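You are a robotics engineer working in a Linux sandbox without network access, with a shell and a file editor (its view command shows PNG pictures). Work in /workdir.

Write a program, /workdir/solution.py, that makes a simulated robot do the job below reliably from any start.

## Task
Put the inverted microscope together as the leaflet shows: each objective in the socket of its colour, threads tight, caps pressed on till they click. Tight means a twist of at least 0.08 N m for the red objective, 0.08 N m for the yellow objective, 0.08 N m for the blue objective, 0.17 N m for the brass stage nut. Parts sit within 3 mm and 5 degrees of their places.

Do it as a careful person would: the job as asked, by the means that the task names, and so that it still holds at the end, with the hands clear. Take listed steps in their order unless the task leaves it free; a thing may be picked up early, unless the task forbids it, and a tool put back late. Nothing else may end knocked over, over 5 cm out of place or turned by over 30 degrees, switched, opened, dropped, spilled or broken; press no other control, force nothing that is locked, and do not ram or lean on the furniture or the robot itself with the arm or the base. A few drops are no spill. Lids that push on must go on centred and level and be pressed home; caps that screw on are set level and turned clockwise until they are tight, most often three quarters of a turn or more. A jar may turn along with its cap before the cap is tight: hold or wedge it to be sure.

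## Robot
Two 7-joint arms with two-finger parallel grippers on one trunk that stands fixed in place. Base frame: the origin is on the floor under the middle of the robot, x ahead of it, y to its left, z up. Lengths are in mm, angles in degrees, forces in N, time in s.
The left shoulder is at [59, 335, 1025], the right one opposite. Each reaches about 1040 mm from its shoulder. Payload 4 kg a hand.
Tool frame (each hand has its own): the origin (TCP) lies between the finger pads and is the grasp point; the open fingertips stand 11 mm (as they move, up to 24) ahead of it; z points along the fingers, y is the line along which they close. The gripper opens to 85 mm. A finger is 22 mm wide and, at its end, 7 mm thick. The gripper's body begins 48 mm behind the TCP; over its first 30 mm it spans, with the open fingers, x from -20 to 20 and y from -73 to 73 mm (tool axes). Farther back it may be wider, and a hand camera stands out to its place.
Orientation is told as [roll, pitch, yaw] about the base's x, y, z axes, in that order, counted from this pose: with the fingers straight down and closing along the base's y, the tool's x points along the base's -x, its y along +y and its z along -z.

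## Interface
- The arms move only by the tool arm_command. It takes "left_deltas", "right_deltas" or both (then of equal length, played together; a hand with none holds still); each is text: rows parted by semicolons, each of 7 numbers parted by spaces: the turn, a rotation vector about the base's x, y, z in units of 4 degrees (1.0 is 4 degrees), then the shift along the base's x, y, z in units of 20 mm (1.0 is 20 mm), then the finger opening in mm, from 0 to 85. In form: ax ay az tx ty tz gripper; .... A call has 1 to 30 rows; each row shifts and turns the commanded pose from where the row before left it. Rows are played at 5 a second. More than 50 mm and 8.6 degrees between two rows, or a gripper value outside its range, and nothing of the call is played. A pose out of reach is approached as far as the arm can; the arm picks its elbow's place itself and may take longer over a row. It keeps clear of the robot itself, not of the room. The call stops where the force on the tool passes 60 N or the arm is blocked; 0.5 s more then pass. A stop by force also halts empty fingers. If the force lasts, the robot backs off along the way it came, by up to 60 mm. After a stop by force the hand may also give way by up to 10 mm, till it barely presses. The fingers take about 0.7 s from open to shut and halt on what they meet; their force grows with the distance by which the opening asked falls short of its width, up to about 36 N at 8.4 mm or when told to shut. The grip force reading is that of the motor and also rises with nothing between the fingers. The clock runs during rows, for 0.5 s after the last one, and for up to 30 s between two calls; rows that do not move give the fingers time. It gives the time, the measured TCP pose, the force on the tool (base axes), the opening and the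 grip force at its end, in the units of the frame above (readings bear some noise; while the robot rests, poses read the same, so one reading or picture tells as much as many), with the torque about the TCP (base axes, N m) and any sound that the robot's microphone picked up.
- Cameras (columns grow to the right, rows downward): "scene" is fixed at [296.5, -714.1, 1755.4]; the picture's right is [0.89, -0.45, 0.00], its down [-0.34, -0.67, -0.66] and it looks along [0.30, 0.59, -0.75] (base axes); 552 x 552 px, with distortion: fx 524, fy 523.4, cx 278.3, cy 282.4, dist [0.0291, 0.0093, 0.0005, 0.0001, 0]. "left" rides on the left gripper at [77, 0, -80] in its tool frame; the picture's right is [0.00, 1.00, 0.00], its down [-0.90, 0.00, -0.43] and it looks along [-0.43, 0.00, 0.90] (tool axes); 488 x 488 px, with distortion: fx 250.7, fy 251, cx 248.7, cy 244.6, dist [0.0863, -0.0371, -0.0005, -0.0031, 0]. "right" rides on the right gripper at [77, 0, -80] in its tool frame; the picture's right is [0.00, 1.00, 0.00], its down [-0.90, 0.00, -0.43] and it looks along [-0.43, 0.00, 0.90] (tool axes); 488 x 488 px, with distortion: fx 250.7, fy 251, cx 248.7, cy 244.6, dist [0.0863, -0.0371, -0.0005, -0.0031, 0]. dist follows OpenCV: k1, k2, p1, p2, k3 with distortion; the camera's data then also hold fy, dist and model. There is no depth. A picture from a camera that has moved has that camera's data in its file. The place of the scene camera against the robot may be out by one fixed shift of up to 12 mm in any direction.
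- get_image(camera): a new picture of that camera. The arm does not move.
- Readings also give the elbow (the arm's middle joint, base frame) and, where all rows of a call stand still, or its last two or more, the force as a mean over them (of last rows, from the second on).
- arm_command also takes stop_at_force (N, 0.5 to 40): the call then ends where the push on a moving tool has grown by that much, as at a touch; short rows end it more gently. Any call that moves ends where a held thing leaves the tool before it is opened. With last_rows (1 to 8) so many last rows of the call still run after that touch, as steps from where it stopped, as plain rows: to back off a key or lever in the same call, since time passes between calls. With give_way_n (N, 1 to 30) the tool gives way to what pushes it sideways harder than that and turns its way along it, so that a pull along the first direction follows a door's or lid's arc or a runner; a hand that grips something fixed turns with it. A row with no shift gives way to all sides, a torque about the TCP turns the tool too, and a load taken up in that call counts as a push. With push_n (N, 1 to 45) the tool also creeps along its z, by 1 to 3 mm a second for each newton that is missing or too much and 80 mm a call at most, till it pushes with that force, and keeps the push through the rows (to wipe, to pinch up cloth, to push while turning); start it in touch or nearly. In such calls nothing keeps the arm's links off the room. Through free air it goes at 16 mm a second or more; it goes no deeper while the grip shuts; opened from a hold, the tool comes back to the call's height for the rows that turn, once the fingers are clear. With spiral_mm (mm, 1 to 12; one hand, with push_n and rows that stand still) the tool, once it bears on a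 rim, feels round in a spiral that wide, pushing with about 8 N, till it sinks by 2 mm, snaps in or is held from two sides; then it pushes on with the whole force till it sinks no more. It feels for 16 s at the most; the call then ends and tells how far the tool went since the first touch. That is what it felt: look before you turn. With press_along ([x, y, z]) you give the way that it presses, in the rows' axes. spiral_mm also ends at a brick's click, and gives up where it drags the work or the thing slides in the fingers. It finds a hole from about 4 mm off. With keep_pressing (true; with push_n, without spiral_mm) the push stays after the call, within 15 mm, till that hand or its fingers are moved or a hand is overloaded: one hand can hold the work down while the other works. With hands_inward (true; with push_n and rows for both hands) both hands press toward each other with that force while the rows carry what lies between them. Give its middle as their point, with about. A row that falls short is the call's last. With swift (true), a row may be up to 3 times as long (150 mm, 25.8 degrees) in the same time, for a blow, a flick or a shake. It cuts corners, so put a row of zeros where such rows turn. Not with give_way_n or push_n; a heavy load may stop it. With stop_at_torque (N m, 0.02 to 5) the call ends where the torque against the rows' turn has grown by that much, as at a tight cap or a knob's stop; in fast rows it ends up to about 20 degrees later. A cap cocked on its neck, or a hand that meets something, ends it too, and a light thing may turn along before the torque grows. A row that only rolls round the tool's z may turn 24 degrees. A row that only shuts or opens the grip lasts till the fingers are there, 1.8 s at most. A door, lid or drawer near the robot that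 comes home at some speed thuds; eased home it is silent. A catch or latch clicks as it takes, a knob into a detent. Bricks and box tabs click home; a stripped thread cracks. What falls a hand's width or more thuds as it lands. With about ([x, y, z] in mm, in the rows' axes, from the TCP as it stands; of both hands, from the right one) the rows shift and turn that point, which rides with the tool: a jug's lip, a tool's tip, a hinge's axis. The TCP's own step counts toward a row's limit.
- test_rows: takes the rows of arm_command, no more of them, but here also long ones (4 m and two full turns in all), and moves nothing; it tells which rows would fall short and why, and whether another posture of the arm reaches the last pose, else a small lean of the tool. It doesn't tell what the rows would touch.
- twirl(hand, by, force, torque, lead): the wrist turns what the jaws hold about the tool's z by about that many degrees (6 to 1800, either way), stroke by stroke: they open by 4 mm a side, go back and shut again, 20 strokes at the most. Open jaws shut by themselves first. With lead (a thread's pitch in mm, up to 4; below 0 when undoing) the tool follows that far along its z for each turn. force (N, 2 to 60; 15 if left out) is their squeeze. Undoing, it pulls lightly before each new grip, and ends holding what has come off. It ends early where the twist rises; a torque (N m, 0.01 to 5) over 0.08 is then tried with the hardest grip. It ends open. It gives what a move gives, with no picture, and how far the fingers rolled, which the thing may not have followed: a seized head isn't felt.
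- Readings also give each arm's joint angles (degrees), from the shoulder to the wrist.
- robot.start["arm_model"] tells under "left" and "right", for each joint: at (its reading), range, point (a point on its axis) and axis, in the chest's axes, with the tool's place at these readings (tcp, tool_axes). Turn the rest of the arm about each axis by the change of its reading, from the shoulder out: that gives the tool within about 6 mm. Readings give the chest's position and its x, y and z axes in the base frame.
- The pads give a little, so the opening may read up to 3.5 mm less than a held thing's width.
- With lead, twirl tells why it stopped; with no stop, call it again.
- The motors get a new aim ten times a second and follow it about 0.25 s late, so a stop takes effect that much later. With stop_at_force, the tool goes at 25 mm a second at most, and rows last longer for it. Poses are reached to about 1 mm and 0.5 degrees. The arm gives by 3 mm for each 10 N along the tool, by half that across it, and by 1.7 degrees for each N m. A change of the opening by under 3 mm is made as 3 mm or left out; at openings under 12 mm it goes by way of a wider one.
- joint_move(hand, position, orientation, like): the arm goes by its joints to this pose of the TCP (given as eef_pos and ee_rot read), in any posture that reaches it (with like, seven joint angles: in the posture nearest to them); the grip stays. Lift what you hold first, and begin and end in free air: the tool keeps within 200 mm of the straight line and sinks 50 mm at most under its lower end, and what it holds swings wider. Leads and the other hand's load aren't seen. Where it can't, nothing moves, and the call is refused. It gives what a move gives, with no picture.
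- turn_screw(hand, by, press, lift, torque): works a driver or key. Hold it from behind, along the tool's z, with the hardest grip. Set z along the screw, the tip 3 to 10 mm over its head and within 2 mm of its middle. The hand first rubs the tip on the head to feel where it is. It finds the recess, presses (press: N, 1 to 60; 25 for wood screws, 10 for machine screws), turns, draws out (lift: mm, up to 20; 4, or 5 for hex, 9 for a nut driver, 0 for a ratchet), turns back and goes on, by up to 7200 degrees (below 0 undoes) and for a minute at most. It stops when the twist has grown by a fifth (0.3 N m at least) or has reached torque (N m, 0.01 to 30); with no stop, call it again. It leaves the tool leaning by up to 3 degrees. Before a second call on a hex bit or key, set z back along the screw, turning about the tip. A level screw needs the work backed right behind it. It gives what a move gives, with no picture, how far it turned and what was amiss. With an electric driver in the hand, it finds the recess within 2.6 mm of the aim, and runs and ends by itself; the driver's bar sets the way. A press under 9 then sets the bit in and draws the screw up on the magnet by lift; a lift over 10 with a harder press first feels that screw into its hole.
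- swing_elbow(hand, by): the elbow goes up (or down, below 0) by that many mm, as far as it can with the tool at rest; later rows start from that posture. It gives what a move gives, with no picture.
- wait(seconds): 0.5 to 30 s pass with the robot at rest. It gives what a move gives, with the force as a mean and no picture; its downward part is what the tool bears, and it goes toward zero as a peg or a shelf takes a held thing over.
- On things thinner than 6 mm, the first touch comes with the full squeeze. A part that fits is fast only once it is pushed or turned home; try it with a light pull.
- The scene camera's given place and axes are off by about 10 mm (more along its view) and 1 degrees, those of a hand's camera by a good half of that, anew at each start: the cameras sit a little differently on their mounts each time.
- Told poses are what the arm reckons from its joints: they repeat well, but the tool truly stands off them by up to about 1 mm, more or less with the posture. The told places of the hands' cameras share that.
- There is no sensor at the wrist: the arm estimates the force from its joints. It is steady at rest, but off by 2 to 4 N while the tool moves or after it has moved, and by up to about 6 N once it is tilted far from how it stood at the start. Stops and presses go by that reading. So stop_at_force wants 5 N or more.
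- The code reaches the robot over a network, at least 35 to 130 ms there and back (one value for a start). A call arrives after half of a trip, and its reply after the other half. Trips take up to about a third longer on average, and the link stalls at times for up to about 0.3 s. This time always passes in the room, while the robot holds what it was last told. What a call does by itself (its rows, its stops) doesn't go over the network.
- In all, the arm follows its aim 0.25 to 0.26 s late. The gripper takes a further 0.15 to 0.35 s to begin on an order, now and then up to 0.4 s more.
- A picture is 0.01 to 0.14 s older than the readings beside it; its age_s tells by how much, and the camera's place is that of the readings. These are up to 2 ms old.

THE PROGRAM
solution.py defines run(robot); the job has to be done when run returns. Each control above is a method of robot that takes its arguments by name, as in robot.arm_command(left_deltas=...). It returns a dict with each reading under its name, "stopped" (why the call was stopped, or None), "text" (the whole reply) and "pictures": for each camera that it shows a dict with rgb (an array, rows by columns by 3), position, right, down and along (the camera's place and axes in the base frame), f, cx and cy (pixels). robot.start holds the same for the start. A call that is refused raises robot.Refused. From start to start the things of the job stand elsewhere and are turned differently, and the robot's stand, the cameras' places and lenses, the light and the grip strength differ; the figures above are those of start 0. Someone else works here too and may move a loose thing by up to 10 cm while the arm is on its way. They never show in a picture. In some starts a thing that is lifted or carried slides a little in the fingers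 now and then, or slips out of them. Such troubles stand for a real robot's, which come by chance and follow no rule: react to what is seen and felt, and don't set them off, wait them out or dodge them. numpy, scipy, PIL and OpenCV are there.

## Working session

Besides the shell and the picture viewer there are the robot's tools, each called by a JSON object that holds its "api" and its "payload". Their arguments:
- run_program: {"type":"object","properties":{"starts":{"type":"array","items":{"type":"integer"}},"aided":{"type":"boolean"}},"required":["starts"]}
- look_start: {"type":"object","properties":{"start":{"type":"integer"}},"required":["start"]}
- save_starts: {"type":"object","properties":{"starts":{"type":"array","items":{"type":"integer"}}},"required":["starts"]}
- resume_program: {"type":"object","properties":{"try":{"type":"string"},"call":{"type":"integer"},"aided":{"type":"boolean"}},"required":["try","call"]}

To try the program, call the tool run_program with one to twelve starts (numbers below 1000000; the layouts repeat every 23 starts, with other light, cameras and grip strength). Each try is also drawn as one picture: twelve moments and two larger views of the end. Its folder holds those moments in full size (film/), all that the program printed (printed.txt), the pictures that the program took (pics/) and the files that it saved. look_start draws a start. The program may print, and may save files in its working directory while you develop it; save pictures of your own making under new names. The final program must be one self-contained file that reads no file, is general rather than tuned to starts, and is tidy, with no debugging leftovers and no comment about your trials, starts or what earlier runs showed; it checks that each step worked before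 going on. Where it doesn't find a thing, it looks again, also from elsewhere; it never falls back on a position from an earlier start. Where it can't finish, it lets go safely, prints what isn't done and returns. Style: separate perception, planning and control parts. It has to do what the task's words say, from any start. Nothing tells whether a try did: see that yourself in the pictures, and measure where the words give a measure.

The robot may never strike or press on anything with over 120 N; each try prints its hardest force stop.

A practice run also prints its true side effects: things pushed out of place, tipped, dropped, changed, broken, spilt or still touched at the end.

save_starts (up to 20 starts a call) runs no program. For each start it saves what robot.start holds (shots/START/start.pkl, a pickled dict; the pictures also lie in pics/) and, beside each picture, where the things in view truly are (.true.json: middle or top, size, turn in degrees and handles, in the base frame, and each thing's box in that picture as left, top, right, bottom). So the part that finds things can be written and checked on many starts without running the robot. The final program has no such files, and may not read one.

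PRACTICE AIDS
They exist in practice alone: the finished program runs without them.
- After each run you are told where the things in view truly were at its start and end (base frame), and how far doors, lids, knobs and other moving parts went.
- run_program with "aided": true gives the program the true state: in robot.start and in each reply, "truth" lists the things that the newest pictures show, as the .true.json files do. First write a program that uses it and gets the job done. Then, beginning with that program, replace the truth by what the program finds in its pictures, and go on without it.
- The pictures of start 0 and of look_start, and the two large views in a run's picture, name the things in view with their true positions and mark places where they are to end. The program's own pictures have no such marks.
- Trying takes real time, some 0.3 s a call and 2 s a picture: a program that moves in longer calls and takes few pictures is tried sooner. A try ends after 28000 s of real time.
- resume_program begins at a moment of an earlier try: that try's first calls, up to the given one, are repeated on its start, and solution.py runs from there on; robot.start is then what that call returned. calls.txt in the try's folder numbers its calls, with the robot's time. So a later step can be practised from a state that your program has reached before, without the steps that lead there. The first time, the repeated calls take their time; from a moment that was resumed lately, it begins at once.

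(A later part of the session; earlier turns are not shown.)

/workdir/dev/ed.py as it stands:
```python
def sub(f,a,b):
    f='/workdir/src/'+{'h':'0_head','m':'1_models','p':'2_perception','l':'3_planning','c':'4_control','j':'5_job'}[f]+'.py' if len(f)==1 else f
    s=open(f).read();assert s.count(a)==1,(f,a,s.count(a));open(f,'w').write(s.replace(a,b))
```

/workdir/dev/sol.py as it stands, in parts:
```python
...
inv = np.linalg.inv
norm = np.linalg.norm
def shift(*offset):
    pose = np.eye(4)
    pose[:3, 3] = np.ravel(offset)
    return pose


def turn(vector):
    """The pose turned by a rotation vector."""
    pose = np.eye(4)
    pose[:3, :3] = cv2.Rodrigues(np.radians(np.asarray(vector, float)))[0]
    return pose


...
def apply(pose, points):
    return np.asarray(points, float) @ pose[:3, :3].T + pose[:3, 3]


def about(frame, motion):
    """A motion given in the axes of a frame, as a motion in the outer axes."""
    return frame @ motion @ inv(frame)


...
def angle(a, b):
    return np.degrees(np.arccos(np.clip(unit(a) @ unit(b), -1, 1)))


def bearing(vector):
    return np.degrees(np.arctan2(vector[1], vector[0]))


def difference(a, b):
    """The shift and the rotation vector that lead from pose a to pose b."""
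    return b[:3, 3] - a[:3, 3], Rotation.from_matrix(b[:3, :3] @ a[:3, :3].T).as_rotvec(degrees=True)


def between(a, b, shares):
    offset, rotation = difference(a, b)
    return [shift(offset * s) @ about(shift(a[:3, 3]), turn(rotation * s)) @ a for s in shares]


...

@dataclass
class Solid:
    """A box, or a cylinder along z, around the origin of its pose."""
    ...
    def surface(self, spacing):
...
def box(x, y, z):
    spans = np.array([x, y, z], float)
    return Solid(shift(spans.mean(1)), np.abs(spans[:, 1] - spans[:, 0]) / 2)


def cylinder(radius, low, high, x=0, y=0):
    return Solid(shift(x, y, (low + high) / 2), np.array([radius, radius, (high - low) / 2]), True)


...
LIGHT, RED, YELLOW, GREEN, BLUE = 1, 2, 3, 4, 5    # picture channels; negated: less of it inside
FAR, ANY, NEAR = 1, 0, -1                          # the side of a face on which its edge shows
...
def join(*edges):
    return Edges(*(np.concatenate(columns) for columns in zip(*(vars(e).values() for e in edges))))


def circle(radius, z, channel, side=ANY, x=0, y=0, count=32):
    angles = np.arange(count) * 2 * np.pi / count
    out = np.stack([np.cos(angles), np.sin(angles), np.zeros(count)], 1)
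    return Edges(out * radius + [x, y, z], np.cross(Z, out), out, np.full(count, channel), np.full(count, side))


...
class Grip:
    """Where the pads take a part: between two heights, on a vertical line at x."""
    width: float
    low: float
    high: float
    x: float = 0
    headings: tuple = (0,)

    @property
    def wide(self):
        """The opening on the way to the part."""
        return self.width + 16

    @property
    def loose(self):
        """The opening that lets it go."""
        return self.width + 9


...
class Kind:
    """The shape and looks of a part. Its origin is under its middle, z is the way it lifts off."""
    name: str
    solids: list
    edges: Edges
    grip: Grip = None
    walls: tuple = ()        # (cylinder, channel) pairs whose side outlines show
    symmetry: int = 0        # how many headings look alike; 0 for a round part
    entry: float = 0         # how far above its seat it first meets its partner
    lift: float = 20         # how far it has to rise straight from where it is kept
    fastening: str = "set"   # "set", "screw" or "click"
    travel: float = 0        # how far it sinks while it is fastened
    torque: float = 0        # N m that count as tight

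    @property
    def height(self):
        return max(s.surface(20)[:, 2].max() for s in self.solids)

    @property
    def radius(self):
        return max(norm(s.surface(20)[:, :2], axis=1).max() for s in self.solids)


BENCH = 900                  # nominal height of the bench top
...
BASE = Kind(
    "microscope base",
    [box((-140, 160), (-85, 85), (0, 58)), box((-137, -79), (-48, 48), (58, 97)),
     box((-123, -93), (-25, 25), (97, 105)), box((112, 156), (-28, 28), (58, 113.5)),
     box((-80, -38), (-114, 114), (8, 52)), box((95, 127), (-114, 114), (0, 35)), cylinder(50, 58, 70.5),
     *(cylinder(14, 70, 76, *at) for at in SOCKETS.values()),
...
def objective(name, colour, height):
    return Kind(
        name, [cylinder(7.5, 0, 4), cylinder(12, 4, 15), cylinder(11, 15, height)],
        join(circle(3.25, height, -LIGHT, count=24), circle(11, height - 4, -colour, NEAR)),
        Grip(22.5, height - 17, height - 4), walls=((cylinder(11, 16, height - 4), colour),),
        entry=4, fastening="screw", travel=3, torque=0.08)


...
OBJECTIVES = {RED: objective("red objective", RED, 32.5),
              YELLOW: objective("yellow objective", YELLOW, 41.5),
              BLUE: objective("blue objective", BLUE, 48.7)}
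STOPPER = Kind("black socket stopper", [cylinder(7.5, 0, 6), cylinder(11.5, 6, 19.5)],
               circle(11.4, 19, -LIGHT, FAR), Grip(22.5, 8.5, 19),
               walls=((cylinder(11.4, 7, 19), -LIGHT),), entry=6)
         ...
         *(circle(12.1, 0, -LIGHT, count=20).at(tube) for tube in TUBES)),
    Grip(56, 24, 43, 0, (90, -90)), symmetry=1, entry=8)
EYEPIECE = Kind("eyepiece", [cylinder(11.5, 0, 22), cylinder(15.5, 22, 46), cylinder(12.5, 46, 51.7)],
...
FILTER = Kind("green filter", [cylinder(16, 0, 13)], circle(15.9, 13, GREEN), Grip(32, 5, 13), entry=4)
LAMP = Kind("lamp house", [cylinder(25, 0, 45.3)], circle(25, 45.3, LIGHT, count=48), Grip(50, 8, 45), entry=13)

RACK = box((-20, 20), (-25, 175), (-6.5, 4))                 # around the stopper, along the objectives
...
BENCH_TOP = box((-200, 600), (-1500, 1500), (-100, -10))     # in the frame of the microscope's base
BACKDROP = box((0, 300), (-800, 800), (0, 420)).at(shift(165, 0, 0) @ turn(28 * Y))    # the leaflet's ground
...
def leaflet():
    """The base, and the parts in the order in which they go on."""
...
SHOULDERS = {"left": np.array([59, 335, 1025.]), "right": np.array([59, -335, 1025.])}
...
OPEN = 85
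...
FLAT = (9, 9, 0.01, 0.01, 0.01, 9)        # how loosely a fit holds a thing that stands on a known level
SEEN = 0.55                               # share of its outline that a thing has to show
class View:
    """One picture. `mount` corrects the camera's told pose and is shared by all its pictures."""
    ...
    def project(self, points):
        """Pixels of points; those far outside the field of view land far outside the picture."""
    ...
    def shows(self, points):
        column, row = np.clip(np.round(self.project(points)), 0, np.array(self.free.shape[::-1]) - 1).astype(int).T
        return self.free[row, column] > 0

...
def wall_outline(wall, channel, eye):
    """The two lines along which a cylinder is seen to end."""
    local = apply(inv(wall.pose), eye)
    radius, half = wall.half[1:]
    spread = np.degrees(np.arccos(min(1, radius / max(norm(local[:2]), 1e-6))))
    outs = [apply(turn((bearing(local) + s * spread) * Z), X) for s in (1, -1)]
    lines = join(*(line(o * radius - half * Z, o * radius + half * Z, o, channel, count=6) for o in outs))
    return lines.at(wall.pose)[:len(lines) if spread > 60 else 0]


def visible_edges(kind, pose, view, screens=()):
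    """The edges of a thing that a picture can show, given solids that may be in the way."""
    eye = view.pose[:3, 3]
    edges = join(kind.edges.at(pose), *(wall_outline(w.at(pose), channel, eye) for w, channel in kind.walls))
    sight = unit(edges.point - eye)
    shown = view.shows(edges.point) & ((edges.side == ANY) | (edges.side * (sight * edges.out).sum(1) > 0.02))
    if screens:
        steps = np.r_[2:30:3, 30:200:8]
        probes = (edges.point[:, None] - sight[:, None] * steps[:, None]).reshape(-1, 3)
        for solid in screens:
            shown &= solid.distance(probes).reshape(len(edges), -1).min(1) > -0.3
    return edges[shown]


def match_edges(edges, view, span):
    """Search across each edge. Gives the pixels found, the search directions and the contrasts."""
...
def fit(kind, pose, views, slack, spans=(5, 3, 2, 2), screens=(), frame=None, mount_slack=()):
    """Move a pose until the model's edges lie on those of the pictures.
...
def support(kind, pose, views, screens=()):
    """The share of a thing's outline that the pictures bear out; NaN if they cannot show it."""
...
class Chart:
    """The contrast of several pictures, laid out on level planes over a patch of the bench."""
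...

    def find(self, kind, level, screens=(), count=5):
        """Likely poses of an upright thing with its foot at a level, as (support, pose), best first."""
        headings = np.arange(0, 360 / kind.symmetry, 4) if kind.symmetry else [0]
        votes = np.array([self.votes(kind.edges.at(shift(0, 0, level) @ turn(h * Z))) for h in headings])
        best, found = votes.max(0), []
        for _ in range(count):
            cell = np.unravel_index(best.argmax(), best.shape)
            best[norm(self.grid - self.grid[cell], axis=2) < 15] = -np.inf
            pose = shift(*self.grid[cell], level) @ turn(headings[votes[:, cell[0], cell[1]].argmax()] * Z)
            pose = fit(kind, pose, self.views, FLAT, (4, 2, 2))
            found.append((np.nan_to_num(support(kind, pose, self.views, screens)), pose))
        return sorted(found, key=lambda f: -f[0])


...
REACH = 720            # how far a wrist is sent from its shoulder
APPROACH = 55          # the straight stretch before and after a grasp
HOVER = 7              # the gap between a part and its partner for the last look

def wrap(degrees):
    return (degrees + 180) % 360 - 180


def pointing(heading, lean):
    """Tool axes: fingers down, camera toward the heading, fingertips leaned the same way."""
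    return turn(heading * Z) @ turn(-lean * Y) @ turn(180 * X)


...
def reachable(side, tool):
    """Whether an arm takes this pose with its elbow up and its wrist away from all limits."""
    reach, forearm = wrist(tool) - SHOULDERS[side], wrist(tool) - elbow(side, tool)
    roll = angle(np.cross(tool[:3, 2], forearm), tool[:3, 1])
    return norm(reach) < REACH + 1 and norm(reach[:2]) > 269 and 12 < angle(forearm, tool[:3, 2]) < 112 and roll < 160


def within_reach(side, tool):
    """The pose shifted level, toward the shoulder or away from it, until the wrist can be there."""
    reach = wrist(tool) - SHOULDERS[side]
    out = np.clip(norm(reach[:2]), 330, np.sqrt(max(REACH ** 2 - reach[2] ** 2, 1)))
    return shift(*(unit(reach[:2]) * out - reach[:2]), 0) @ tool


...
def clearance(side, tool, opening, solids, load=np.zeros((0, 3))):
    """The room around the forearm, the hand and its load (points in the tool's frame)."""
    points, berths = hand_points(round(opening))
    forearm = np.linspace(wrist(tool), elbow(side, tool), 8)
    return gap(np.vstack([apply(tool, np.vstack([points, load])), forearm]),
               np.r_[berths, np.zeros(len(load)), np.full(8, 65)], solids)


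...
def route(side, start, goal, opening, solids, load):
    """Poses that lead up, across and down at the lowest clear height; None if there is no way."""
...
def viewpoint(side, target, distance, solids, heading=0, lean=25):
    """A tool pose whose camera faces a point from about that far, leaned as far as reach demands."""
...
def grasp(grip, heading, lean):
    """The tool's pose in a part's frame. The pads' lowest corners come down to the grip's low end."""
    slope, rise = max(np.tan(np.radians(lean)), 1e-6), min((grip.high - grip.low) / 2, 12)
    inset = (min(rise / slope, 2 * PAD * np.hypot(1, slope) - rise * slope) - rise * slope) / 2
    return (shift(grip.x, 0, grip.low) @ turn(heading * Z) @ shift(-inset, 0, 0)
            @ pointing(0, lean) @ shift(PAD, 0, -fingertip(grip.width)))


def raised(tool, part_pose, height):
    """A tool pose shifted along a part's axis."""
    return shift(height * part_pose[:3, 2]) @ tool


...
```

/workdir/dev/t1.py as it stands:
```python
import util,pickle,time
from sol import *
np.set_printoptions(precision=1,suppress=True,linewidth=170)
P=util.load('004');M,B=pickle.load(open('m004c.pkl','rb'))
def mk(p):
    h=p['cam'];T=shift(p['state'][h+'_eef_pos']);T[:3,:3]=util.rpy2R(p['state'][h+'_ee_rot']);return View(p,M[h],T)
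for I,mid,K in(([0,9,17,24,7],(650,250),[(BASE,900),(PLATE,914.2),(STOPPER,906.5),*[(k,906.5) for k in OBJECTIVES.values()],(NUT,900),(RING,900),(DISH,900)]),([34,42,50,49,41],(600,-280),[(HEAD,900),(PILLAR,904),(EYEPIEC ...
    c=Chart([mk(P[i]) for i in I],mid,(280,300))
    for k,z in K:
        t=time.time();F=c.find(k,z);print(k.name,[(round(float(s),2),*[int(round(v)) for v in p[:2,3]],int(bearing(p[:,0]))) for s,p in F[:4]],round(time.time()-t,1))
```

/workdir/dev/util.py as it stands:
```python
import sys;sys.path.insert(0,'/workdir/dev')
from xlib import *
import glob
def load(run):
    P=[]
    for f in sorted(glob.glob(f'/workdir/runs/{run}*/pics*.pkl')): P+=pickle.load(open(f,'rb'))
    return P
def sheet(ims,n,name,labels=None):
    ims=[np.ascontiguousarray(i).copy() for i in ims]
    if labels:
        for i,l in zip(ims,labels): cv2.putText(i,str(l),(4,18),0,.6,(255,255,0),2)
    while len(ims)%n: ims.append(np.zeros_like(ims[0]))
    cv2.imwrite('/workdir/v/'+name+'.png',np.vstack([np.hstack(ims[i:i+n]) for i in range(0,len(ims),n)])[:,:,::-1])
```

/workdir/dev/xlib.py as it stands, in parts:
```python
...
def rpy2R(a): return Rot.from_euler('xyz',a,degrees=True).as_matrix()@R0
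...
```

```bash
cd /workdir && python - <<'E'
import sys;sys.path.insert(0,'dev')
from ed import sub
s=open('src/3_planning.py').read()
s=s[:s.index('@dataclass\nclass Hold')]+'''def standoff(side, tool, part_pose, height):
    """Where the hand waits and looks: clear of a part and drawn back along the fingers."""
    return within_reach(side, raised(tool, part_pose, height) @ shift(0, 0, -35))


@dataclass
class Hold:
    """A way to have a part in the hand."""
    side: str
    grasp: np.ndarray        # the tool's pose in the part's frame
    cost: float
    stroke: float = 0        # how far the hand can turn the part clockwise from here


def grasps(kind, lean):
    """The grasps on a part, keyed by heading and by the spin that leaves the part looking the same."""
    spins = range(0, 360, 360 // kind.symmetry if kind.symmetry else SPIN_STEP)
    return {(heading, spin): turn(spin * Z) @ grasp(kind.grip, heading, lean)
            for heading in kind.grip.headings for spin in spins}


def holds(side, pose, options, lift, opening, solids):
    """Those grasps on a part at a pose that the arm reaches, also when lifted, with room to spare."""
    found = {}
    for key, option in options.items():
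        tool = pose @ option
        if reachable(side, tool) and reachable(side, raised(tool, pose, lift)):
            room = min(clearance(side, raised(tool, pose, h), opening, solids) for h in (0, lift / 2))
            sideways = abs(wrap(bearing(tool[:3, 0]) - bearing(pose[:3, 3] - SHOULDERS[side])))
            if room > 1:
                found[key] = Hold(side, option, 60 / min(room, 15) + sideways / 25)
    return found


def with_strokes(found):
    """Rate holds by how far they can turn on through the neighbouring ones."""
    for (heading, spin), hold in found.items():
        while hold.stroke < 120 and (heading, (spin - hold.stroke - SPIN_STEP) % 360) in found:
            hold.stroke += SPIN_STEP
    return {key: replace(hold, cost=hold.cost + 1500 / hold.stroke)
            for key, hold in found.items() if hold.stroke >= 30}


def plan_transfer(part, solids):
    """The cheapest pair of matching holds, at the part's pose and at its place; or None."""
    kind, least, best = part.kind, np.inf, None
    for lean, side in itertools.product(range(0, kind.grip.lean + 1, 5), SHOULDERS):
        if abs(lean - 8) + 8 > least:
            continue
        options = grasps(kind, lean)
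        places = holds(side, part.place, options, kind.entry + HOVER + 3, kind.grip.loose, solids)
        if kind.fastening == "screw":
            places = with_strokes(places)
        picks = holds(side, part.pose, options, kind.lift, kind.grip.wide, solids) if places else {}
        for (a, pick), (b, place) in itertools.product(picks.items(), places.items()):
            cost = abs(lean - 8) + pick.cost + place.cost
            if a[0] == b[0] and cost < least:
                least, best = cost, (pick, place)
    return best


'''
s=s.replace('APPROACH = 55          # the straight stretch before and after a grasp\n','SPIN_STEP = 10         # between the grasps that are tried around a round part\n')
open('src/3_planning.py','w').write(s)
sub('m','''    headings: tuple = (0,)
''','''    headings: tuple = (0,)
    lean: int = 65           # how far the tool may lean from the part's axis
''')
sub('m','Grip(56, 24, 43, 0, (90, -90)), symmetry=1, entry=8)','Grip(56, 24, 43, 0, (90, -90), 10), symmetry=1, entry=8, lift=50)')
sub('m','Grip(50, 8, 45)','Grip(50, 22, 45)')
sub('m','lift: float = 20 ','lift: float = 24 ')
sub('m','''        join(circle(3.25, height, -LIGHT, count=24), circle(11, height - 4, -colour, NEAR)),''','''        join(circle(3.25, height, -LIGHT, count=32), circle(11, height - 4, -colour, NEAR)),''')
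sub('p','''    shown = view.shows(edges.point) & ((edges.side == ANY) | (edges.side * (sight * edges.out).sum(1) > 0.02))''','''    away = (sight * edges.out).sum(1)
    shown = view.shows(edges.point) & np.choose(edges.side + 1, [away < -0.2, True, away > 0.02])''')
sub('p','len(lines) if spread > 60 else 0','len(lines) if angle(local, Z) > 15 else 0')
sub('p','''    def find(self, kind, level, screens=(), count=5):
        """Likely poses of an upright thing with its foot at a level, as (support, pose), best first."""''','''    def find(self, kind, level, screens=(), count=5):
        """Likely poses of an upright thing with its foot at a level, as (support, pose), best first.

        `screens` are the solids of other things: it is neither inside nor seen through them.
        """''')
sub('p','''        best, found = votes.max(0), []
''','''        best, found = votes.max(0), []
        middles = np.c_[self.grid.reshape(-1, 2), np.full(best.size, level + kind.height / 2)]
        for solid in screens:
            best[solid.distance(middles).reshape(best.shape) < 6] = -np.inf
''')
E
cat > src/4_control.py <<'E'
# ======================================================================================
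# Control
# ======================================================================================

LEVEL_TOOL = np.diag([-1.0, 1, -1])        # the tool's axes where its angles read zero


class Setback(Exception):
    """A step went wrong in a way that another attempt may mend."""


class Arm:
    """One arm with its gripper and camera. `aim` follows the pose that the robot was last told."""

    def __init__(self, robot, side):
        self.robot, self.side = robot, side
        self.reading = robot.start
        self.aim, self.opening = self.pose, OPEN
        self.mount = np.zeros(6)

    def read(self, name):
        return np.array(self.reading[f"{self.side}_{name}"], float)

    @property
    def pose(self):
        pose = shift(self.read("eef_pos"))
        pose[:3, :3] = Rotation.from_euler("xyz", self.read("ee_rot"), degrees=True).as_matrix() @ LEVEL_TOOL
        return pose

    @property
    def width(self):
        return float(self.read("gripper_width"))

    @property
    def clicked(self):
        return "click" in self.reading["text"]

    def look(self):
        picture = self.robot.get_image(camera=self.side)["pictures"][self.side]
        return View(picture, self.mount, self.pose, self.width)

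    def play(self, poses, **options):
        """Go through poses, one row each where the row limits allow. Tells whether the arm was stopped."""
        rows = []
        for pose in poses:
            offset, rotation = difference(self.aim, pose)
            count = int(max(norm(offset) / 48, norm(rotation) / 8.4)) + 1
            numbers = [*(rotation / count / 4), *(offset / count / 20), self.opening]
            rows += [" ".join(f"{number:.4f}" for number in numbers)] * count
            self.aim = pose
        for first in range(0, len(rows), 30):
            options[f"{self.side}_deltas"] = ";".join(rows[first:first + 30])
            self.reading = self.robot.arm_command(**options)
            if self.reading["stopped"] or "push_n" in options:
                self.aim = self.pose
                break
        return bool(self.reading["stopped"])

    def move(self, poses):
        """Go through free air and come to rest."""
        if self.play([*poses, poses[-1]]):
            raise Setback(f"the {self.side} arm was stopped: {self.reading['stopped']}")
        offset, rotation = difference(self.aim, self.pose)
        self.aim, = between(self.aim, self.pose, [1 if norm(offset) > 1.5 or norm(rotation) > 1 else 0.25])
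        if norm(offset) > 12 or norm(rotation) > 5:
            raise Setback(f"the {self.side} arm fell short of its aim")

    def line(self, goal, step):
        """Poses on the straight way to a goal."""
        count = int(norm(goal[:3, 3] - self.aim[:3, 3]) / step) + 1
        return between(self.aim, goal, np.arange(1, count + 1) / count)

    def settle(self, goal, axis):
        """Go to a pose, and again until the tool stands well on it across an axis."""
        self.move(self.line(goal, 15))
        for _ in range(4):
            offset, rotation = difference(self.pose, goal)
            if norm(np.cross(offset, axis)) < 0.45 and norm(rotation) < 0.45:
                break
            self.move([shift(2 * axis) @ goal, goal])

    def touch(self, goal, step, force):
        """Go straight toward a pose until the tool meets that force. Tells whether it did."""
        return self.play(self.line(goal, step), stop_at_force=force)

    def jaws(self, opening):
        self.opening = opening
        self.play([self.aim])

    def feel_for_hole(self, direction, force):
        self.play([self.aim] * 2, push_n=force, spiral_mm=4, press_along=direction.tolist())

    def torque_about(self, frame):
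        """The torque on the hand about the z axis of a frame."""
        lever = (self.pose[:3, 3] - frame[:3, 3]) / 1000
        return (self.read("wrist_torque") + np.cross(lever, self.read("ft_force"))) @ frame[:3, 2]

    def unwind(self, goal):
        """Go to a pose by the joints, into the posture that the planning counts on."""
        angles = Rotation.from_matrix(goal[:3, :3] @ LEVEL_TOOL).as_euler("xyz", degrees=True)
        self.reading = self.robot.joint_move(hand=self.side, position=goal[:3, 3].tolist(),
                                             orientation=angles.tolist(), like=[0, 5, 0, 70, 0, 80, 0])
        self.aim = self.pose


def insert(arm, kind, goal, held):
    """Lower a held part along its axis until it bears on its seat or on the start of its fastening."""
    axis, seated = goal[:3, 2], goal @ inv(held)

    def proud():
        return (arm.pose - seated)[:3, 3] @ axis - kind.travel

    arm.settle(raised(seated, goal, kind.entry + 4), axis)
    arm.touch(raised(seated, goal, kind.travel - 12), 2.5, 6)
    note("insert", proud())
    if proud() > 2:
        arm.feel_for_hole(-axis, 10)
        note("after spiral", proud(), arm.reading["text"][-400:])


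def screw_down(arm, kind, frame, stroke):
    """Turn a held part clockwise about a frame's z axis, stroke by stroke, until it is tight."""
    start, turned, tight = shift(-2 * frame[:3, 2]) @ arm.pose, 0, 0
    angles = np.linspace(0, stroke, int(stroke / 8) + 2)

    def at(degrees):
        sunk = min((turned + degrees) / 360, kind.travel)
        return about(frame, shift(0, 0, -sunk) @ turn(-degrees * Z)) @ start

    while turned < 3000:
        arm.opening = 0
        stopped = arm.play([arm.aim, *map(at, angles)], stop_at_torque=0.33)
        tight = tight + 1 if stopped or arm.torque_about(frame) > 0.3 else 0
        done = -difference(start, arm.pose)[1] @ frame[:3, 2]
        note("stroke", turned, done, stopped, arm.torque_about(frame))
        if tight == 2:
            return
        if not turned:
            start = shift(2 * frame[:3, 2]) @ start
        turned += done
        arm.opening = kind.grip.loose
        arm.move([arm.aim, *map(at, angles[angles < max(done - 1, 1)][::-1])])
    raise Setback("its thread does not get tight")


def press_home(arm, kind, axis):
    """Push a held cap along its axis until it clicks."""
    start = arm.pose
    for _ in range(12):
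        arm.play(arm.line(shift(-4 * axis) @ arm.aim, 2))
        note("press", (arm.pose - start)[:3, 3] @ axis, arm.read("ft_force") @ axis, arm.clicked)
        if arm.clicked or arm.read("ft_force") @ axis > 35:
            break
    arm.play([arm.pose])


E
cat > src/5_job.py <<'E'
# ======================================================================================
# The job
# ======================================================================================

REST = {"left": shift(450, 480, 1200) @ pointing(15, 15), "right": shift(450, -480, 1200) @ pointing(-15, 15)}
ATTEMPTS = 1


class Job:
    """What is known of the bench, and the steps that put the microscope together."""

    def __init__(self, robot):
        self.robot = robot
        self.arms = {side: Arm(robot, side) for side in SHOULDERS}
        self.base, self.parts = leaflet()
        self.stands = []

    # ----- getting about -----

    def solids(self, but=None):
        return [s for thing in [self.base, *self.parts] if thing is not but for s in thing.solids]

    def obstacles(self, but=None):
        return self.solids(but) + self.stands + [s.at(self.base.pose) for s in (BENCH_TOP, BACKDROP)]

    def travel(self, arm, goal, part=None, held=None):
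        """Take a hand to a pose around all obstacles; `held` is the pose in it of a carried part."""
        load = np.vstack([s.at(held).surface(12) for s in part.kind.solids]) if part else np.zeros((0, 3))
        poses = route(arm.side, arm.pose, goal, max(arm.opening, arm.width), self.obstacles(part), load)
        if poses is None:
            raise Setback(f"there is no clear way for the {arm.side} hand")
        arm.move(poses)

    def use(self, side):
        """The arm of that side, with the other one out of its way."""
        for other in self.arms.values():
            if other.side != side and norm((other.pose - REST[other.side])[:3, 3]) > 20:
                self.travel(other, REST[other.side])
        return self.arms.get(side)

    def look_at(self, arm, target, distance, heading=0, lean=25):
        """A list with a picture of a point, or an empty one if the hand cannot get a view of it."""
        tool = viewpoint(arm.side, target, distance, self.obstacles(), heading, lean)
        if tool is None:
            return []
        arm.opening = OPEN
        self.travel(arm, tool)
        return [arm.look()]

    def nearest_arm(self, point):
        return self.use(min(SHOULDERS, key=lambda side: norm(SHOULDERS[side] - point)))

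    # ----- finding things -----

    def find_base(self):
        """Get a rough pose of the microscope's base from the scene camera."""
        scene = View(self.robot.get_image(camera="scene")["pictures"]["scene"], np.zeros(6))
        self.base.pose = spot_base(scene, (650, 0), (250, 500))
        if self.base.pose is None:
            raise Setback("the microscope's base is nowhere to be seen")

    def calibrate(self, arm):
        """Learn how a hand's camera sits on its mount, and where the base is, from views of the base."""
        views, sightings = [], []
        for distance, heading, lean in ((280, 0, 30), (230, 50, 25), (220, 100, 25), (190, 0, 45),
                                        (220, -100, 25), (230, -50, 25)):
            for view in self.look_at(arm, apply(self.base.pose, (30, 0, 90)), distance, heading, lean):
                pose = spot_base(view, self.base.pose[:2, 3], (90, 90))
                if pose is not None:
                    views.append(view)
                    sightings.append(pose)
        if len(views) < 3:
            raise Setback(f"the {arm.side} camera does not make out the microscope's base")
        self.base.pose = fit_mount(views, sightings)
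        self.base.views += views

    def survey(self, arm, y):
        """Pictures of the bench to one side of the base."""
        spots = ((-60, y, 0, 25), (20, y * 0.75, 25, 35), (20, y * 1.3, -25, 35))
        return [view for x, y, heading, lean in spots
                for view in self.look_at(arm, apply(self.base.pose, (x, y, 0)), 330, heading, lean)]

    def take_stock(self):
        """Find the base and all parts."""
        for arm in self.arms.values():
            arm.unwind(REST[arm.side])
        self.find_base()
        self.stands = [UNSEEN.at(self.base.pose)]
        views = []
        for side, y in (("right", -310), ("left", 310)):
            arm = self.use(side)
            self.calibrate(arm)
            views += self.survey(arm, y)
        corners = apply(self.base.pose, list(itertools.product((-230, 210), (-560, 560), [0])))[:, :2]
        chart = Chart(views, corners.mean(0), np.ptp(corners, axis=0) / 2)
        for part in sorted(self.parts, key=lambda p: -p.kind.radius * p.kind.height):
            share, pose = chart.find(part.kind, self.base.pose[2, 3] + part.kind.level, self.solids())[0]
            note("found", part.kind.name, share, pose[:3, 3], bearing(pose[:, 0]))
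            part.pose = pose if share > SEEN else None
        self.stands = [part.kind.stand.at(part.pose) for part in self.parts if part.kind.stand and part.pose is not None]

    def measure(self, arm, thing):
        """Refine the pose of a thing in the microscope by the camera of the hand that will work on it."""
        if not any(view.mount is arm.mount for view in thing.views):
            top = apply(thing.pose, thing.kind.edges.point.mean(0))
            thing.views += self.look_at(arm, top, 170, 30) + self.look_at(arm, top, 170, -30)
        views = [view for view in thing.views if view.mount is arm.mount]
        if views:
            thing.pose = fit(thing.kind, thing.pose, views, FLAT, (4, 2, 2), self.solids(thing))

    # ----- one part -----

    def pick(self, arm, part, hold):
        """Take a part and lift it. Gives its pose in the hand, and a picture of it there."""
        kind = part.kind
        arm.opening = kind.grip.wide
        self.travel(arm, standoff(arm.side, part.pose @ hold.grasp, part.pose, kind.lift))
        views, screens = [arm.look()], self.solids(part)
        part.pose = fit(kind, part.pose, views, FLAT, (7, 4, 2, 2), screens)
        note("close look", support(kind, part.pose, views, screens), part.pose[:3, 3], bearing(part.pose[:, 0]))
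        if not support(kind, part.pose, views, screens) > 0.4:
            raise Setback("it is no longer where it was")
        tool = part.pose @ hold.grasp
        arm.move(arm.line(raised(tool, part.pose, kind.lift), 15))
        if arm.touch(tool, 4, 8):
            raise Setback("the fingers met something on the way down")
        arm.jaws(0)
        note("width", arm.width, kind.grip.width)
        if not -6 < arm.width - kind.grip.width < 4:
            raise Setback("the fingers did not close on it")
        view = arm.look()
        part.pose = fit(kind, part.pose, [view], (0.3, 0.3, 0.01, 0.01, 0.01, 0.3), (5, 3, 2))
        held = inv(arm.pose) @ part.pose
        note("held", *difference(inv(hold.grasp), held), support(kind, part.pose, [view]))
        arm.move(arm.line(raised(tool, part.pose, kind.lift), 8))
        return held, view

    def carry(self, arm, part, goal, held, first_view):
        """Bring a held part over its place. Gives its pose in the hand as it is on arrival."""
        kind = part.kind
        over = raised(goal @ inv(held), goal, kind.entry + HOVER + 3)
        self.travel(arm, within_reach(arm.side, raised(over, goal, 20)), part, held)
        arm.move(arm.line(over, 10))
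        if arm.width < kind.grip.width - 6:
            raise Setback("it slipped out of the fingers")
        view = arm.look()
        held = track_in_hand(kind, held, first_view, view)
        part.pose = arm.pose @ held
        parent = part.parent
        before = parent.pose
        parent.pose = fit(parent.kind, parent.pose, [view], NUDGE, (4, 2, 2), self.solids(parent))
        note("parent nudged", *difference(before, parent.pose))
        return held

    def let_go(self, arm, part):
        arm.jaws(part.kind.grip.loose)
        tool = arm.pose
        arm.move([*arm.line(within_reach(arm.side, raised(tool, part.pose, part.kind.lift)), 8),
                  standoff(arm.side, tool, part.pose, part.kind.lift)])

    def inspect(self, arm, part):
        """See that a part sits in its place."""
        part.views = [arm.look()]
        before = part.pose
        part.pose = fit(part.kind, part.pose, part.views, FLAT, screens=self.solids(part))
        note("inspect", support(part.kind, part.pose, part.views, self.solids(part)), *difference(before, part.pose))

    def install(self, part):
        kind = part.kind
        if part.pose is None:
            raise Setback("it is nowhere to be seen")
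        plan = plan_transfer(part, self.obstacles(part))
        if plan is None:
            raise Setback("no grasp takes it to its place")
        pick, place = plan
        note("plan", pick.side, angle(pick.grasp[:3, 2], -Z), bearing((part.pose @ pick.grasp)[:, 0]), bearing((part.place @ place.grasp)[:, 0]), place.stroke)
        arm, spin = self.use(pick.side), place.grasp @ inv(pick.grasp)
        self.measure(arm, part.parent)
        held, view = self.pick(arm, part, pick)
        held = self.carry(arm, part, part.place @ spin, held, view)
        goal = part.place @ spin
        insert(arm, kind, goal, held)
        note("off", *difference(goal, arm.pose @ held))
        if kind.fastening == "screw":
            screw_down(arm, kind, shift((arm.pose @ held - goal)[:3, 3]) @ goal, place.stroke)
        elif kind.fastening == "click":
            press_home(arm, kind, goal[:3, 2])
        part.pose = goal
        self.let_go(arm, part)
        self.inspect(arm, part)
        part.done = True

    def assemble(self):
        self.take_stock()
        for part in self.parts:
            self.install(part)
        self.use(None)


def run(robot):
    Job(robot).assemble()
E
cat >> src/2_perception.py <<'E'
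def spot_base(view, middle, half):
    """The pose of the microscope's base as one picture has it, or None. The turret's rings give it away."""
    chart = Chart([view], middle, half, 2.5)
    headings = np.arange(-90, 90, 6)
    rings = BASE.edges[BASE.edges.channel > LIGHT]
    votes = np.array([np.min([chart.votes(rings[rings.channel == colour].at(shift(0, 0, BENCH) @ turn(h * Z)))
                              for colour in OBJECTIVES], 0) for h in headings])
    heading, row, column = np.unravel_index(votes.argmax(), votes.shape)
    pose = shift(*chart.grid[row, column], BENCH) @ turn(headings[heading] * Z)
    turret = pose @ shift(0, 0, 76)
    pose = fit(replace(BASE, edges=rings), pose, [view], (9, 9, 3, 0.1, 0.1, 9), (4, 3, 2), frame=turret)
    pose = fit(BASE, pose, [view], (9, 9, 3, 0.5, 0.5, 9), (5, 3, 2, 2), frame=turret)
    note("spot", support(BASE, pose, [view]), pose[:3, 3], bearing(pose[:, 0]))
    return pose if support(BASE, pose, [view]) > SEEN else None


def fit_mount(views, sightings):
    """Set the mount of a hand's camera so that its sightings of the base agree. Gives the base's pose."""
    marks, mount = BASE.edges.point[::8], views[0].mount
    seen = [view.project(apply(pose, marks)) for view, pose in zip(views, sightings)]

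    def misses(values):
        mount[:] = values[:6]
        points = apply(shift(*values[6:8], BENCH) @ turn(values[8] * Z), marks)
        return np.concatenate([np.clip(view.project(points) - pixels, -99, 99).ravel()
                               for view, pixels in zip(views, seen)] + [mount / 5])

    start = np.r_[mount, sightings[0][:2, 3], bearing(sightings[0][:, 0])]
    values = least_squares(misses, start, loss="soft_l1").x
    mount[:] = values[:6]
    pose = shift(*values[6:8], BENCH) @ turn(values[8] * Z)
    return fit(BASE, pose, views, (9, 9, 0.1, 0.01, 0.01, 9), (3, 2, 2), mount_slack=(9, 9, 9, 2, 2, 2))


def track_in_hand(kind, held, before, after):
    """A part's pose in the hand in a later picture, given its pose there in an earlier one."""
    loose = (2, 0.1, 2, 0.1, 2, 0.1)
    then, now = (inv(view.tool) @ fit(kind, view.tool @ held, [view], loose, spans, frame=view.tool @ shift(0, 0, 15))
                 for view, spans in ((before, (3, 2, 2)), (after, (12, 8, 5, 3, 2, 2))))
    moved = norm(np.subtract(*(after.project(apply(after.tool @ pose, kind.edges.point)) for pose in (then, now))), axis=1)
    note("in hand", moved.mean(), *difference(held, then), *difference(then, now), support(kind, after.tool @ now, [after]))
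    return held if np.median(moved) < 0.7 else now @ inv(then) @ held


E
python - <<'E'
import sys;sys.path.insert(0,'dev')
from ed import sub
sub('h','from scipy.spatial','from scipy.optimize import least_squares\nfrom scipy.spatial')
sub('m','''    lift: float = 24 ''','''    level: float = 0         # the height of its foot above the bench where it is kept
    stand: Solid = None      # what it is kept on
    lift: float = 24 ''')
sub('m','''RACK = box((-20, 20), (-25, 175), (-6.5, 4))                 # around the stopper, along the objectives
PLATE_PAD = box((-62, 62), (-65, 65), (-14, 0))
PILLAR_STAND = box((-28, 28), (-32, 32), (-4, 40))
''','''UNSEEN = box((-200, 200), (-550, 550), (0, 180))
''')
sub('m','''TUBES = [''','''RACK = cylinder(29, -6.5, 4)    # the piece of the rack around one of its holes
TUBES = [''')
sub('m','entry=4, fastening="screw"','entry=4, level=6.5, stand=RACK, fastening="screw"')
sub('m','-LIGHT),), entry=6)','-LIGHT),), entry=6, level=6.5, stand=RACK)')
sub('m','symmetry=2, entry=18.5)','symmetry=2, entry=18.5,\n    level=14.2, stand=box((-62, 62), (-65, 65), (-14, 0)))')
sub('m','entry=40, lift=55)','entry=40,\n    level=4, stand=box((-28, 28), (-32, 32), (-4, 40)), lift=55)')
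E
cat > dev/hook.py <<'E'


# ---------------------------------------------------------------- development harness
import pickle, time, traceback, os, copy
np.set_printoptions(precision=2, suppress=True, linewidth=200)
def note(*a):
    print('  ', *[('%.2f' % v if isinstance(v, (float, np.floating)) else v) for v in a])
class Spy:
    def __init__(s, robot):
        s.r = robot; s.start = robot.start; s.Refused = robot.Refused; s.n = 0; s.pics = []; s.log = []; s.last = robot.start; s.tag = ''; s.truth = None
    def __getattr__(s, name):
        def call(**kw):
            s.n += 1
            o = getattr(s.r, name)(**kw)
            if name == 'get_image':
                p = o['pictures'][kw['camera']]
                s.pics.append(dict(p, cam=kw['camera'], n=s.n, tag=s.tag, truth=o.get('truth'), state={k: v for k, v in s.last.items() if k not in ('pictures', 'text')}))
                s.truth = o.get('truth'); s.log.append('%d picture %s' % (s.n, kw['camera']))
            else:
                s.last = o; h = kw.get('hand') or ('right' if 'right_deltas' in kw else 'left')
                ex = {k: v for k, v in o.items() if not k.startswith(('left', 'right', 'chest', 'stops so')) and k not in ('text', 't', 'truth', 'pictures') and v is not None}
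                s.log.append(' '.join(map(str, [s.n, o['t'], h[0], kw.get(h + '_deltas', '').count(';') + 1, {k: v for k, v in kw.items() if 'deltas' not in k} or '', o[h + '_eef_pos'], o[h + '_ee_rot'], 'F', o[h + '_ft_force'], 'T', o[h + '_wrist_torque'], 'w', o[h + '_gripper_width'], o[h + '_finger_force'], 'q', [int(v) for v in o[h + '_joint angles']], ex or ''])).replace(', ', ','))
                snd = {k: v for k, v in ex.items() if k != 'stopped'}
                if snd: print('     !', s.n, str(snd)[:300])
            return o
        return call
_vi = View.__init__
def _init(s, picture, mount, tool=None, opening=OPEN):
    _vi(s, picture, mount, tool, opening); s.args = (dict(picture), tool, opening)
View.__init__ = _init
def dump(job):
    side = lambda v: [a.side for a in job.arms.values() if a.mount is v.mount][0]
    return dict(n=job.robot.n, arms={k: (a.aim.copy(), a.opening, a.mount.copy(), {x: y for x, y in a.reading.items() if x != 'pictures'}) for k, a in job.arms.items()},
                things=[(copy.copy(t.pose), t.done, [(side(v), v.args) for v in t.views]) for t in [job.base, *job.parts]],
                stands=[(s.pose, s.half, s.round) for s in job.stands])
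def restore(job, d):
    for k, (aim, op, m, rd) in d['arms'].items():
        a = job.arms[k]; a.aim, a.opening, a.reading = aim, op, rd; a.mount[:] = m
    for t, (pose, done, vs) in zip([job.base, *job.parts], d['things']):
        t.pose, t.done, t.views = pose, done, [View(a[0], job.arms[s].mount, *a[1:]) for s, a in vs]
    job.stands = [Solid(*s) for s in d['stands']]
    job.robot.n = d['n']
RESUME = None; LAST = 99; SKIP = ()
_run, _install, _stock = run, Job.install, Job.take_stock
STATES = {}
class Enough(BaseException): pass
def install(job, part):
    i = job.parts.index(part)
    if part.done: return
    STATES.setdefault(i, dump(job)); STATES[('call', job.robot.n)] = dump(job)
    if i > LAST: raise Enough
    if i in SKIP: part.done = True; return
    job.robot.tag = '%d %s' % (i, part.kind.name); job.robot.log.append('== ' + job.robot.tag)
    print('==', i, part.kind.name, 'call', job.robot.n, 't', job.robot.last.get('t'), 'real', int(time.time() - T0))
    _install(job, part)
    T = [t for t in job.robot.truth or [] if t['name'] == part.kind.name]
    if T:
        c = apply(part.pose, (0, 0, part.kind.height / 2)); t = min(T, key=lambda t: norm(c - t['centre']))
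        print('   TRUTH', t['centre'], t['foot_top_z'], 'tilt', t['tilt'], 'yaw', t['yaw'], 'mine', c, part.pose[2, 3].round(1))
def stock(job):
    if RESUME: restore(job, RESUME)
    else:
        _stock(job); print('mounts', [a.mount for a in job.arms.values()], job.base.pose[:3, 3], bearing(job.base.pose[:, 0]))
Job.install, Job.take_stock = install, stock
def run(robot):
    global T0
    T0 = time.time(); spy = Spy(robot)
    try: _run(spy)
    except Enough: pass
    except Exception: print(traceback.format_exc()[-700:])
    finally:
        print('END t', spy.last.get('t'), 'real', int(time.time() - T0), 'cpu', int(time.process_time()), 'calls', spy.n, 'pics', len(spy.pics))
        pickle.dump((spy.pics, STATES), open('all.pkl', 'wb')); open('log.txt', 'w').write('\n'.join(spy.log) + '\n')
E
cat > dev/mk.sh <<'E'
#!/bin/bash
# usage: mk.sh [final] | mk.sh [run part_index|- [python lines]]
cd /workdir; cat src/*.py dev/hook.py > dev/sol.py
if [ "$1" = final ]; then cat src/*.py | grep -v '^ *note(' > solution.py; exit; fi
cp dev/sol.py solution.py
if [ -n "$1" ] && [ "$1" != - ]; then python - $1 $2 <<'P' >> solution.py
import sys,pickle,glob,base64,zlib
k=sys.argv[2];k=('call',int(k[1:])) if k[0]=='c' else int(k)
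f=glob.glob('runs/%s*/all.pkl'%sys.argv[1])[0];d=pickle.load(open(f,'rb'))[1][k]
print('RESUME = pickle.loads(__import__("zlib").decompress(__import__("base64").b64decode(%r)))'%base64.b64encode(zlib.compress(pickle.dumps(d))))
print(f,'resume at call',d['n'],file=sys.stderr)
P
fi
echo "$3" >> solution.py; ls -la solution.py
E
dev/mk.sh; cd dev; cat > t5.py <<'E'
import util,pickle,time
from sol import *
for s in range(20):
    d=pickle.load(open(f'../shots/{s}/start.pkl','rb'));t=time.time();print(s,end='');spot_base(View(d['pictures']['scene'],np.zeros(6)),(650,0),(250,500))
print(time.time()-t)
P=util.load('004')
for h,I in(('left',range(0,8)),('right',range(34,42))):
    m=np.zeros(6);V=[]
    for i in I:
        p=P[i];T=shift(p['state'][h+'_eef_pos']);T[:3,:3]=util.rpy2R(p['state'][h+'_ee_rot']);V.append(View(p,m,T))
    S=[spot_base(v,(665,5),(90,90)) for v in V]
    b=fit_mount([v for v,s in zip(V,S) if s is not None],[s for s in S if s is not None]);print(m,b[:3,3],bearing(b[:,0]))
E
python t5.py; python t1.py | cut -c1-120
```

```text
-rw-r--r-- 1 agent agent 59527 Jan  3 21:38 solution.py
0   spot 0.99 [659.46   0.41 900.92] -9.86
1   spot 1.00 [655.01 109.03 902.95] -0.26
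2   spot 1.00 [650.05 211.58 901.29] 12.00
3   spot 1.00 [689.8   21.96 905.73] -5.86
4   spot 0.95 [644.46 149.49 900.3 ] 5.57
5   spot 1.00 [657.32 141.19 898.66] 7.22
6   spot 1.00 [653.25 180.36 902.54] 5.95
7   spot 0.99 [646.61 152.05 902.3 ] 3.52
8   spot 1.00 [660.09  99.44 900.8 ] 1.09
9   spot 1.00 [665.74 138.68 903.53] 1.92
10   spot 1.00 [641.92 218.8  905.42] 9.04
11   spot 0.93 [654.87 169.64 903.53] 6.05
12   spot 0.99 [667.8  209.93 904.45] 7.94
13   spot 0.27 [ 455.51 -136.9   899.99] 74.88
14   spot 0.95 [ 600.25 -293.1   901.95] -36.18
15   spot 1.00 [672.48 -38.59 899.96] -11.06
16   spot 0.99 [652.76 146.98 902.83] 3.66
17   spot 0.97 [664.85  76.68 903.03] -0.35
18   spot 1.00 [633.22 110.33 899.64] 2.73
19   spot 0.95 [636.12 153.88 897.33] 3.57
0.7056102752685547
   spot 1.00 [651.61  -1.88 902.89] -9.29
   spot 1.00 [651.16  -1.96 903.05] -9.34
   spot 0.98 [651.7   -3.49 903.16] -9.27
   spot 1.00 [650.86  -4.06 902.23] -9.22
   spot 0.96 [650.55  -1.02 899.66] -9.22
   spot 1.00 [653.97  -1.37 903.66] -9.17
   spot 0.99 [653.07  -3.72 903.93] -9.10
   spot 1.00 [652.87  -2.4  904.11] -9.14
[ 0.58  0.63  3.96  0.65  0.1  -0.06] [653.18  -3.35 899.98] -9.13471248142274
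   spot 0.01 [616.08 -12.1  900.5 ] -30.00
   spot 0.05 [582.19 -85.81 899.96] -91.33
   spot 0.99 [641.83  -6.63 910.78] -9.26
   spot 0.87 [644.93  -4.05 911.7 ] -9.44
microscope base [(1.0, 653, -3, -9), (0.22, 654, -18, 16), (0.22, 659, 10, -35), (0.17, 716, -22, 155)] 14.1
stage plate [(0.95, 680, 238, 164), (0.29, 624, 255, 163), (0.21, 666, 241, 175), (0.21, 736, 222, 163)] 1.8
black socket stopper [(0.53, 672, 40, 0), (0.43, 620, 219, 0), (0.42, 705, -7, 0), (0.4, 687, 235, 0)] 0.4
red objective [(0.42, 570, 271, 0), (0.28, 900, 168, 0), (0.23, 900, 138, 0), (0.22, 916, 189, 0)] 0.6
yellow objective [(0.94, 566, 221, 0), (0.28, 915, 179, 0), (0.27, 889, 161, 0), (0.24, 925, 199, 0)] 0.5
blue objective [(0.42, 575, 321, 0), (0.28, 905, 173, 0), (0.26, 880, 156, 0), (0.17, 752, 399, 0)] 0.5
brass stage nut [(0.96, 581, 376, 0), (0.85, 678, 420, 0), (0.25, 565, 226, 0), (0.25, 706, 1, 0)] 0.3
blue dish ring [(1.0, 758, 406, 0), (0.15, 565, 226, 0), (0.14, 561, 171, 0), (0.12, 573, 307, 0)] 0.5
pink culture dish [(0.78, 801, 293, 0), (0.24, 679, 49, 0), (0.2, 664, 31, 0), (0.13, 699, -18, 0)] 0.6
binocular head [(0.79, 551, -157, 3), (0.29, 530, -139, 94), (0.25, 532, -178, -87), (0.24, 573, -155, -175)] 3.3
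lamp pillar [(0.89, 791, -194, 2), (0.69, 788, -176, 13), (0.64, 721, -103, 71), (0.58, 791, -208, -4)] 3.8
eyepiece [(1.0, 587, -276, 0), (1.0, 592, -341, 0), (0.4, 661, -304, 0), (0.21, 649, -14, 0)] 0.4
red cap [(0.98, 485, -284, 0), (0.2, 500, -457, 0), (0.12, 801, -80, 0), (0.08, 561, -115, 0)] 0.3
grey eyecup [(1.0, 449, -349, 0), (0.98, 513, -372, 0), (0.4, 500, -455, 0), (0.29, 693, -327, 0)] 0.4
condenser [(1.0, 664, -305, 0), (0.12, 585, -273, 0), (0.12, 593, -344, 0), (0.1, 613, -427, 0)] 0.1
green filter [(0.98, 500, -456, 0), (0.09, 489, -447, 0), (0.07, 501, -469, 0), (0.06, 511, -454, 0)] 0.2
lamp house [(0.75, 615, -431, 0), (0.43, 668, -308, 0), (0.37, 779, -96, 0), (0.23, 528, -53, 0)] 0.2
pink culture dish [(0.29, 448, -349, 0), (0.29, 513, -372, 0), (0.27, 484, -281, 0), (0.09, 567, -187, 0)] 0.4Traceback (most recent call last):
  File "/workdir/dev/t5.py", line 11, in <module>
    S=[spot_base(v,(665,5),(90,90)) for v in V]
       ~~~~~~~~~^^^^^^^^^^^^^^^^^^^
  File "/workdir/dev/sol.py", line 610, in spot_base
    note("spot", support(BASE, pose, [view]), pose[:3, 3], bearing(pose[:, 0]))
                 ~~~~~~~^^^^^^^^^^^^^^^^^^^^
  File "/workdir/dev/sol.py", line 533, in support
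    weakest = min(shares[channels == c].mean() for c in np.unique(channels) if (channels == c).mean() > 0.15)
ValueError: min() iterable argument is empty
```

```bash
cd /workdir && python - <<'E'
import sys;sys.path.insert(0,'dev')
from ed import sub
sub('p','''    weakest = min(shares[channels == c].mean() for c in np.unique(channels) if (channels == c).mean() > 0.15)
    return (shares.mean() + weakest) / 2''','''    by_channel = [shares[channels == c].mean() for c in np.unique(channels) if (channels == c).mean() > 0.15]
    return (shares.mean() + min([shares.mean(), *by_channel])) / 2''')
E
dev/mk.sh; cd dev; cat > vz.py <<'E'
import util,pickle,time,glob,sys
from sol import *
from util import sheet
def mkview(p,m):
    h=p['cam']
    if h=='scene': v=View(p,np.zeros(6))
    else:
        T=shift(p['state'][h+'_eef_pos']);T[:3,:3]=util.rpy2R(p['state'][h+'_ee_rot']);v=View(p,m[h],T,p['state'][h+'_gripper_width'])
    v.p=p;return v
def loadrun(r):
    P,S=pickle.load(open(glob.glob(f'/workdir/runs/{r}*/all.pkl')[0],'rb'))
    m={h:(list(S.values())[-1]['arms'][h][2] if S else np.zeros(6)) for h in('left','right')}
    class L(dict):
        def __missing__(s,n): return mkview([p for p in P if p['n']==n][0],m)
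    return P,S,L()
def crop(v,c,half,kind=None,pose=None,size=400,gam=.8,screens=(),solids=()):
    q=v.project(np.array([c],float))[0];h=half*v.focal[0]/apply(inv(v.pose),c)[2];k=size/(2*h)
    im=cv2.warpAffine(v.p['rgb'],np.array([[k,0,size/2-k*q[0]],[0,k,size/2-k*q[1]]]),(size,size),flags=cv2.INTER_CUBIC)
    im=(255*(im/255.)**gam).astype('uint8')
    def dots(X,col):
        for u,cl in zip((v.project(X)-q)*k+size/2,col):
            if np.abs(u).max()<5000: cv2.circle(im,(int(u[0]*16),int(u[1]*16)),20,cl,-1,cv2.LINE_AA,4)
    if kind:
        E=visible_edges(kind,pose,v,screens)
        if len(E): dots(E.point,[(0,255,0) if g>4 else (255,0,255) for g in match_edges(E,v,1.5)[2]])
    for s in solids: X=s.surface(8);dots(X,[(255,160,0)]*len(X))
    return im
def old():
    P=util.load('004');M,B=pickle.load(open('m004c.pkl','rb'));return P,(lambda i:mkview(P[i],M))
E
cat > t6.py <<'E'
from vz import *
P,V=old();print([(i,p['tag']) for i,p in enumerate(P) if i%8==1]);ims=[]
for k,c in((OBJECTIVES[RED],(570.7,271.2)),(OBJECTIVES[BLUE],(575.3,321)),(STOPPER,(561.5,171.8))):
    vs=[V(i) for i in range(9,17)];p=fit(k,shift(*c,906.5),vs,FLAT);print(p[:3,3],[round(support(k,p,[v]),2) for v in vs])
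    ims+=[crop(V(i),apply(p,(0,0,k.height*.7)),25,k,p,320) for i in(11,14,16,24)]
sheet(ims,4,'a')
E
python t6.py
```

```text
-rw-r--r-- 1 agent agent 59553 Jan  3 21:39 solution.py
[(1, 'left0_60_20'), (9, 'left1_0_25'), (17, 'left2_0_25'), (25, 'right0_0_25'), (33, 'right0_0_12'), (41, 'right1_0_12'), (49, 'right2_0_12'), (57, 'right3_-60_20')]
[570.96 271.26 906.5 ] [np.float64(1.0), np.float64(1.0), np.float64(0.41), np.float64(1.0), np.float64(1.0), np.float64(0.51), np.float64(0.33), np.float64(1.0)]
[575.68 320.93 906.5 ] [np.float64(0.49), np.float64(1.0), np.float64(0.35), np.float64(0.35), np.float64(0.53), np.float64(0.53), np.float64(0.46), np.float64(0.6)]
[561.47 172.16 906.5 ] [np.float64(1.0), np.float64(1.0), np.float64(0.92), np.float64(0.97), np.float64(1.0), np.float64(0.79), np.float64(0.94), np.float64(1.0)]
```

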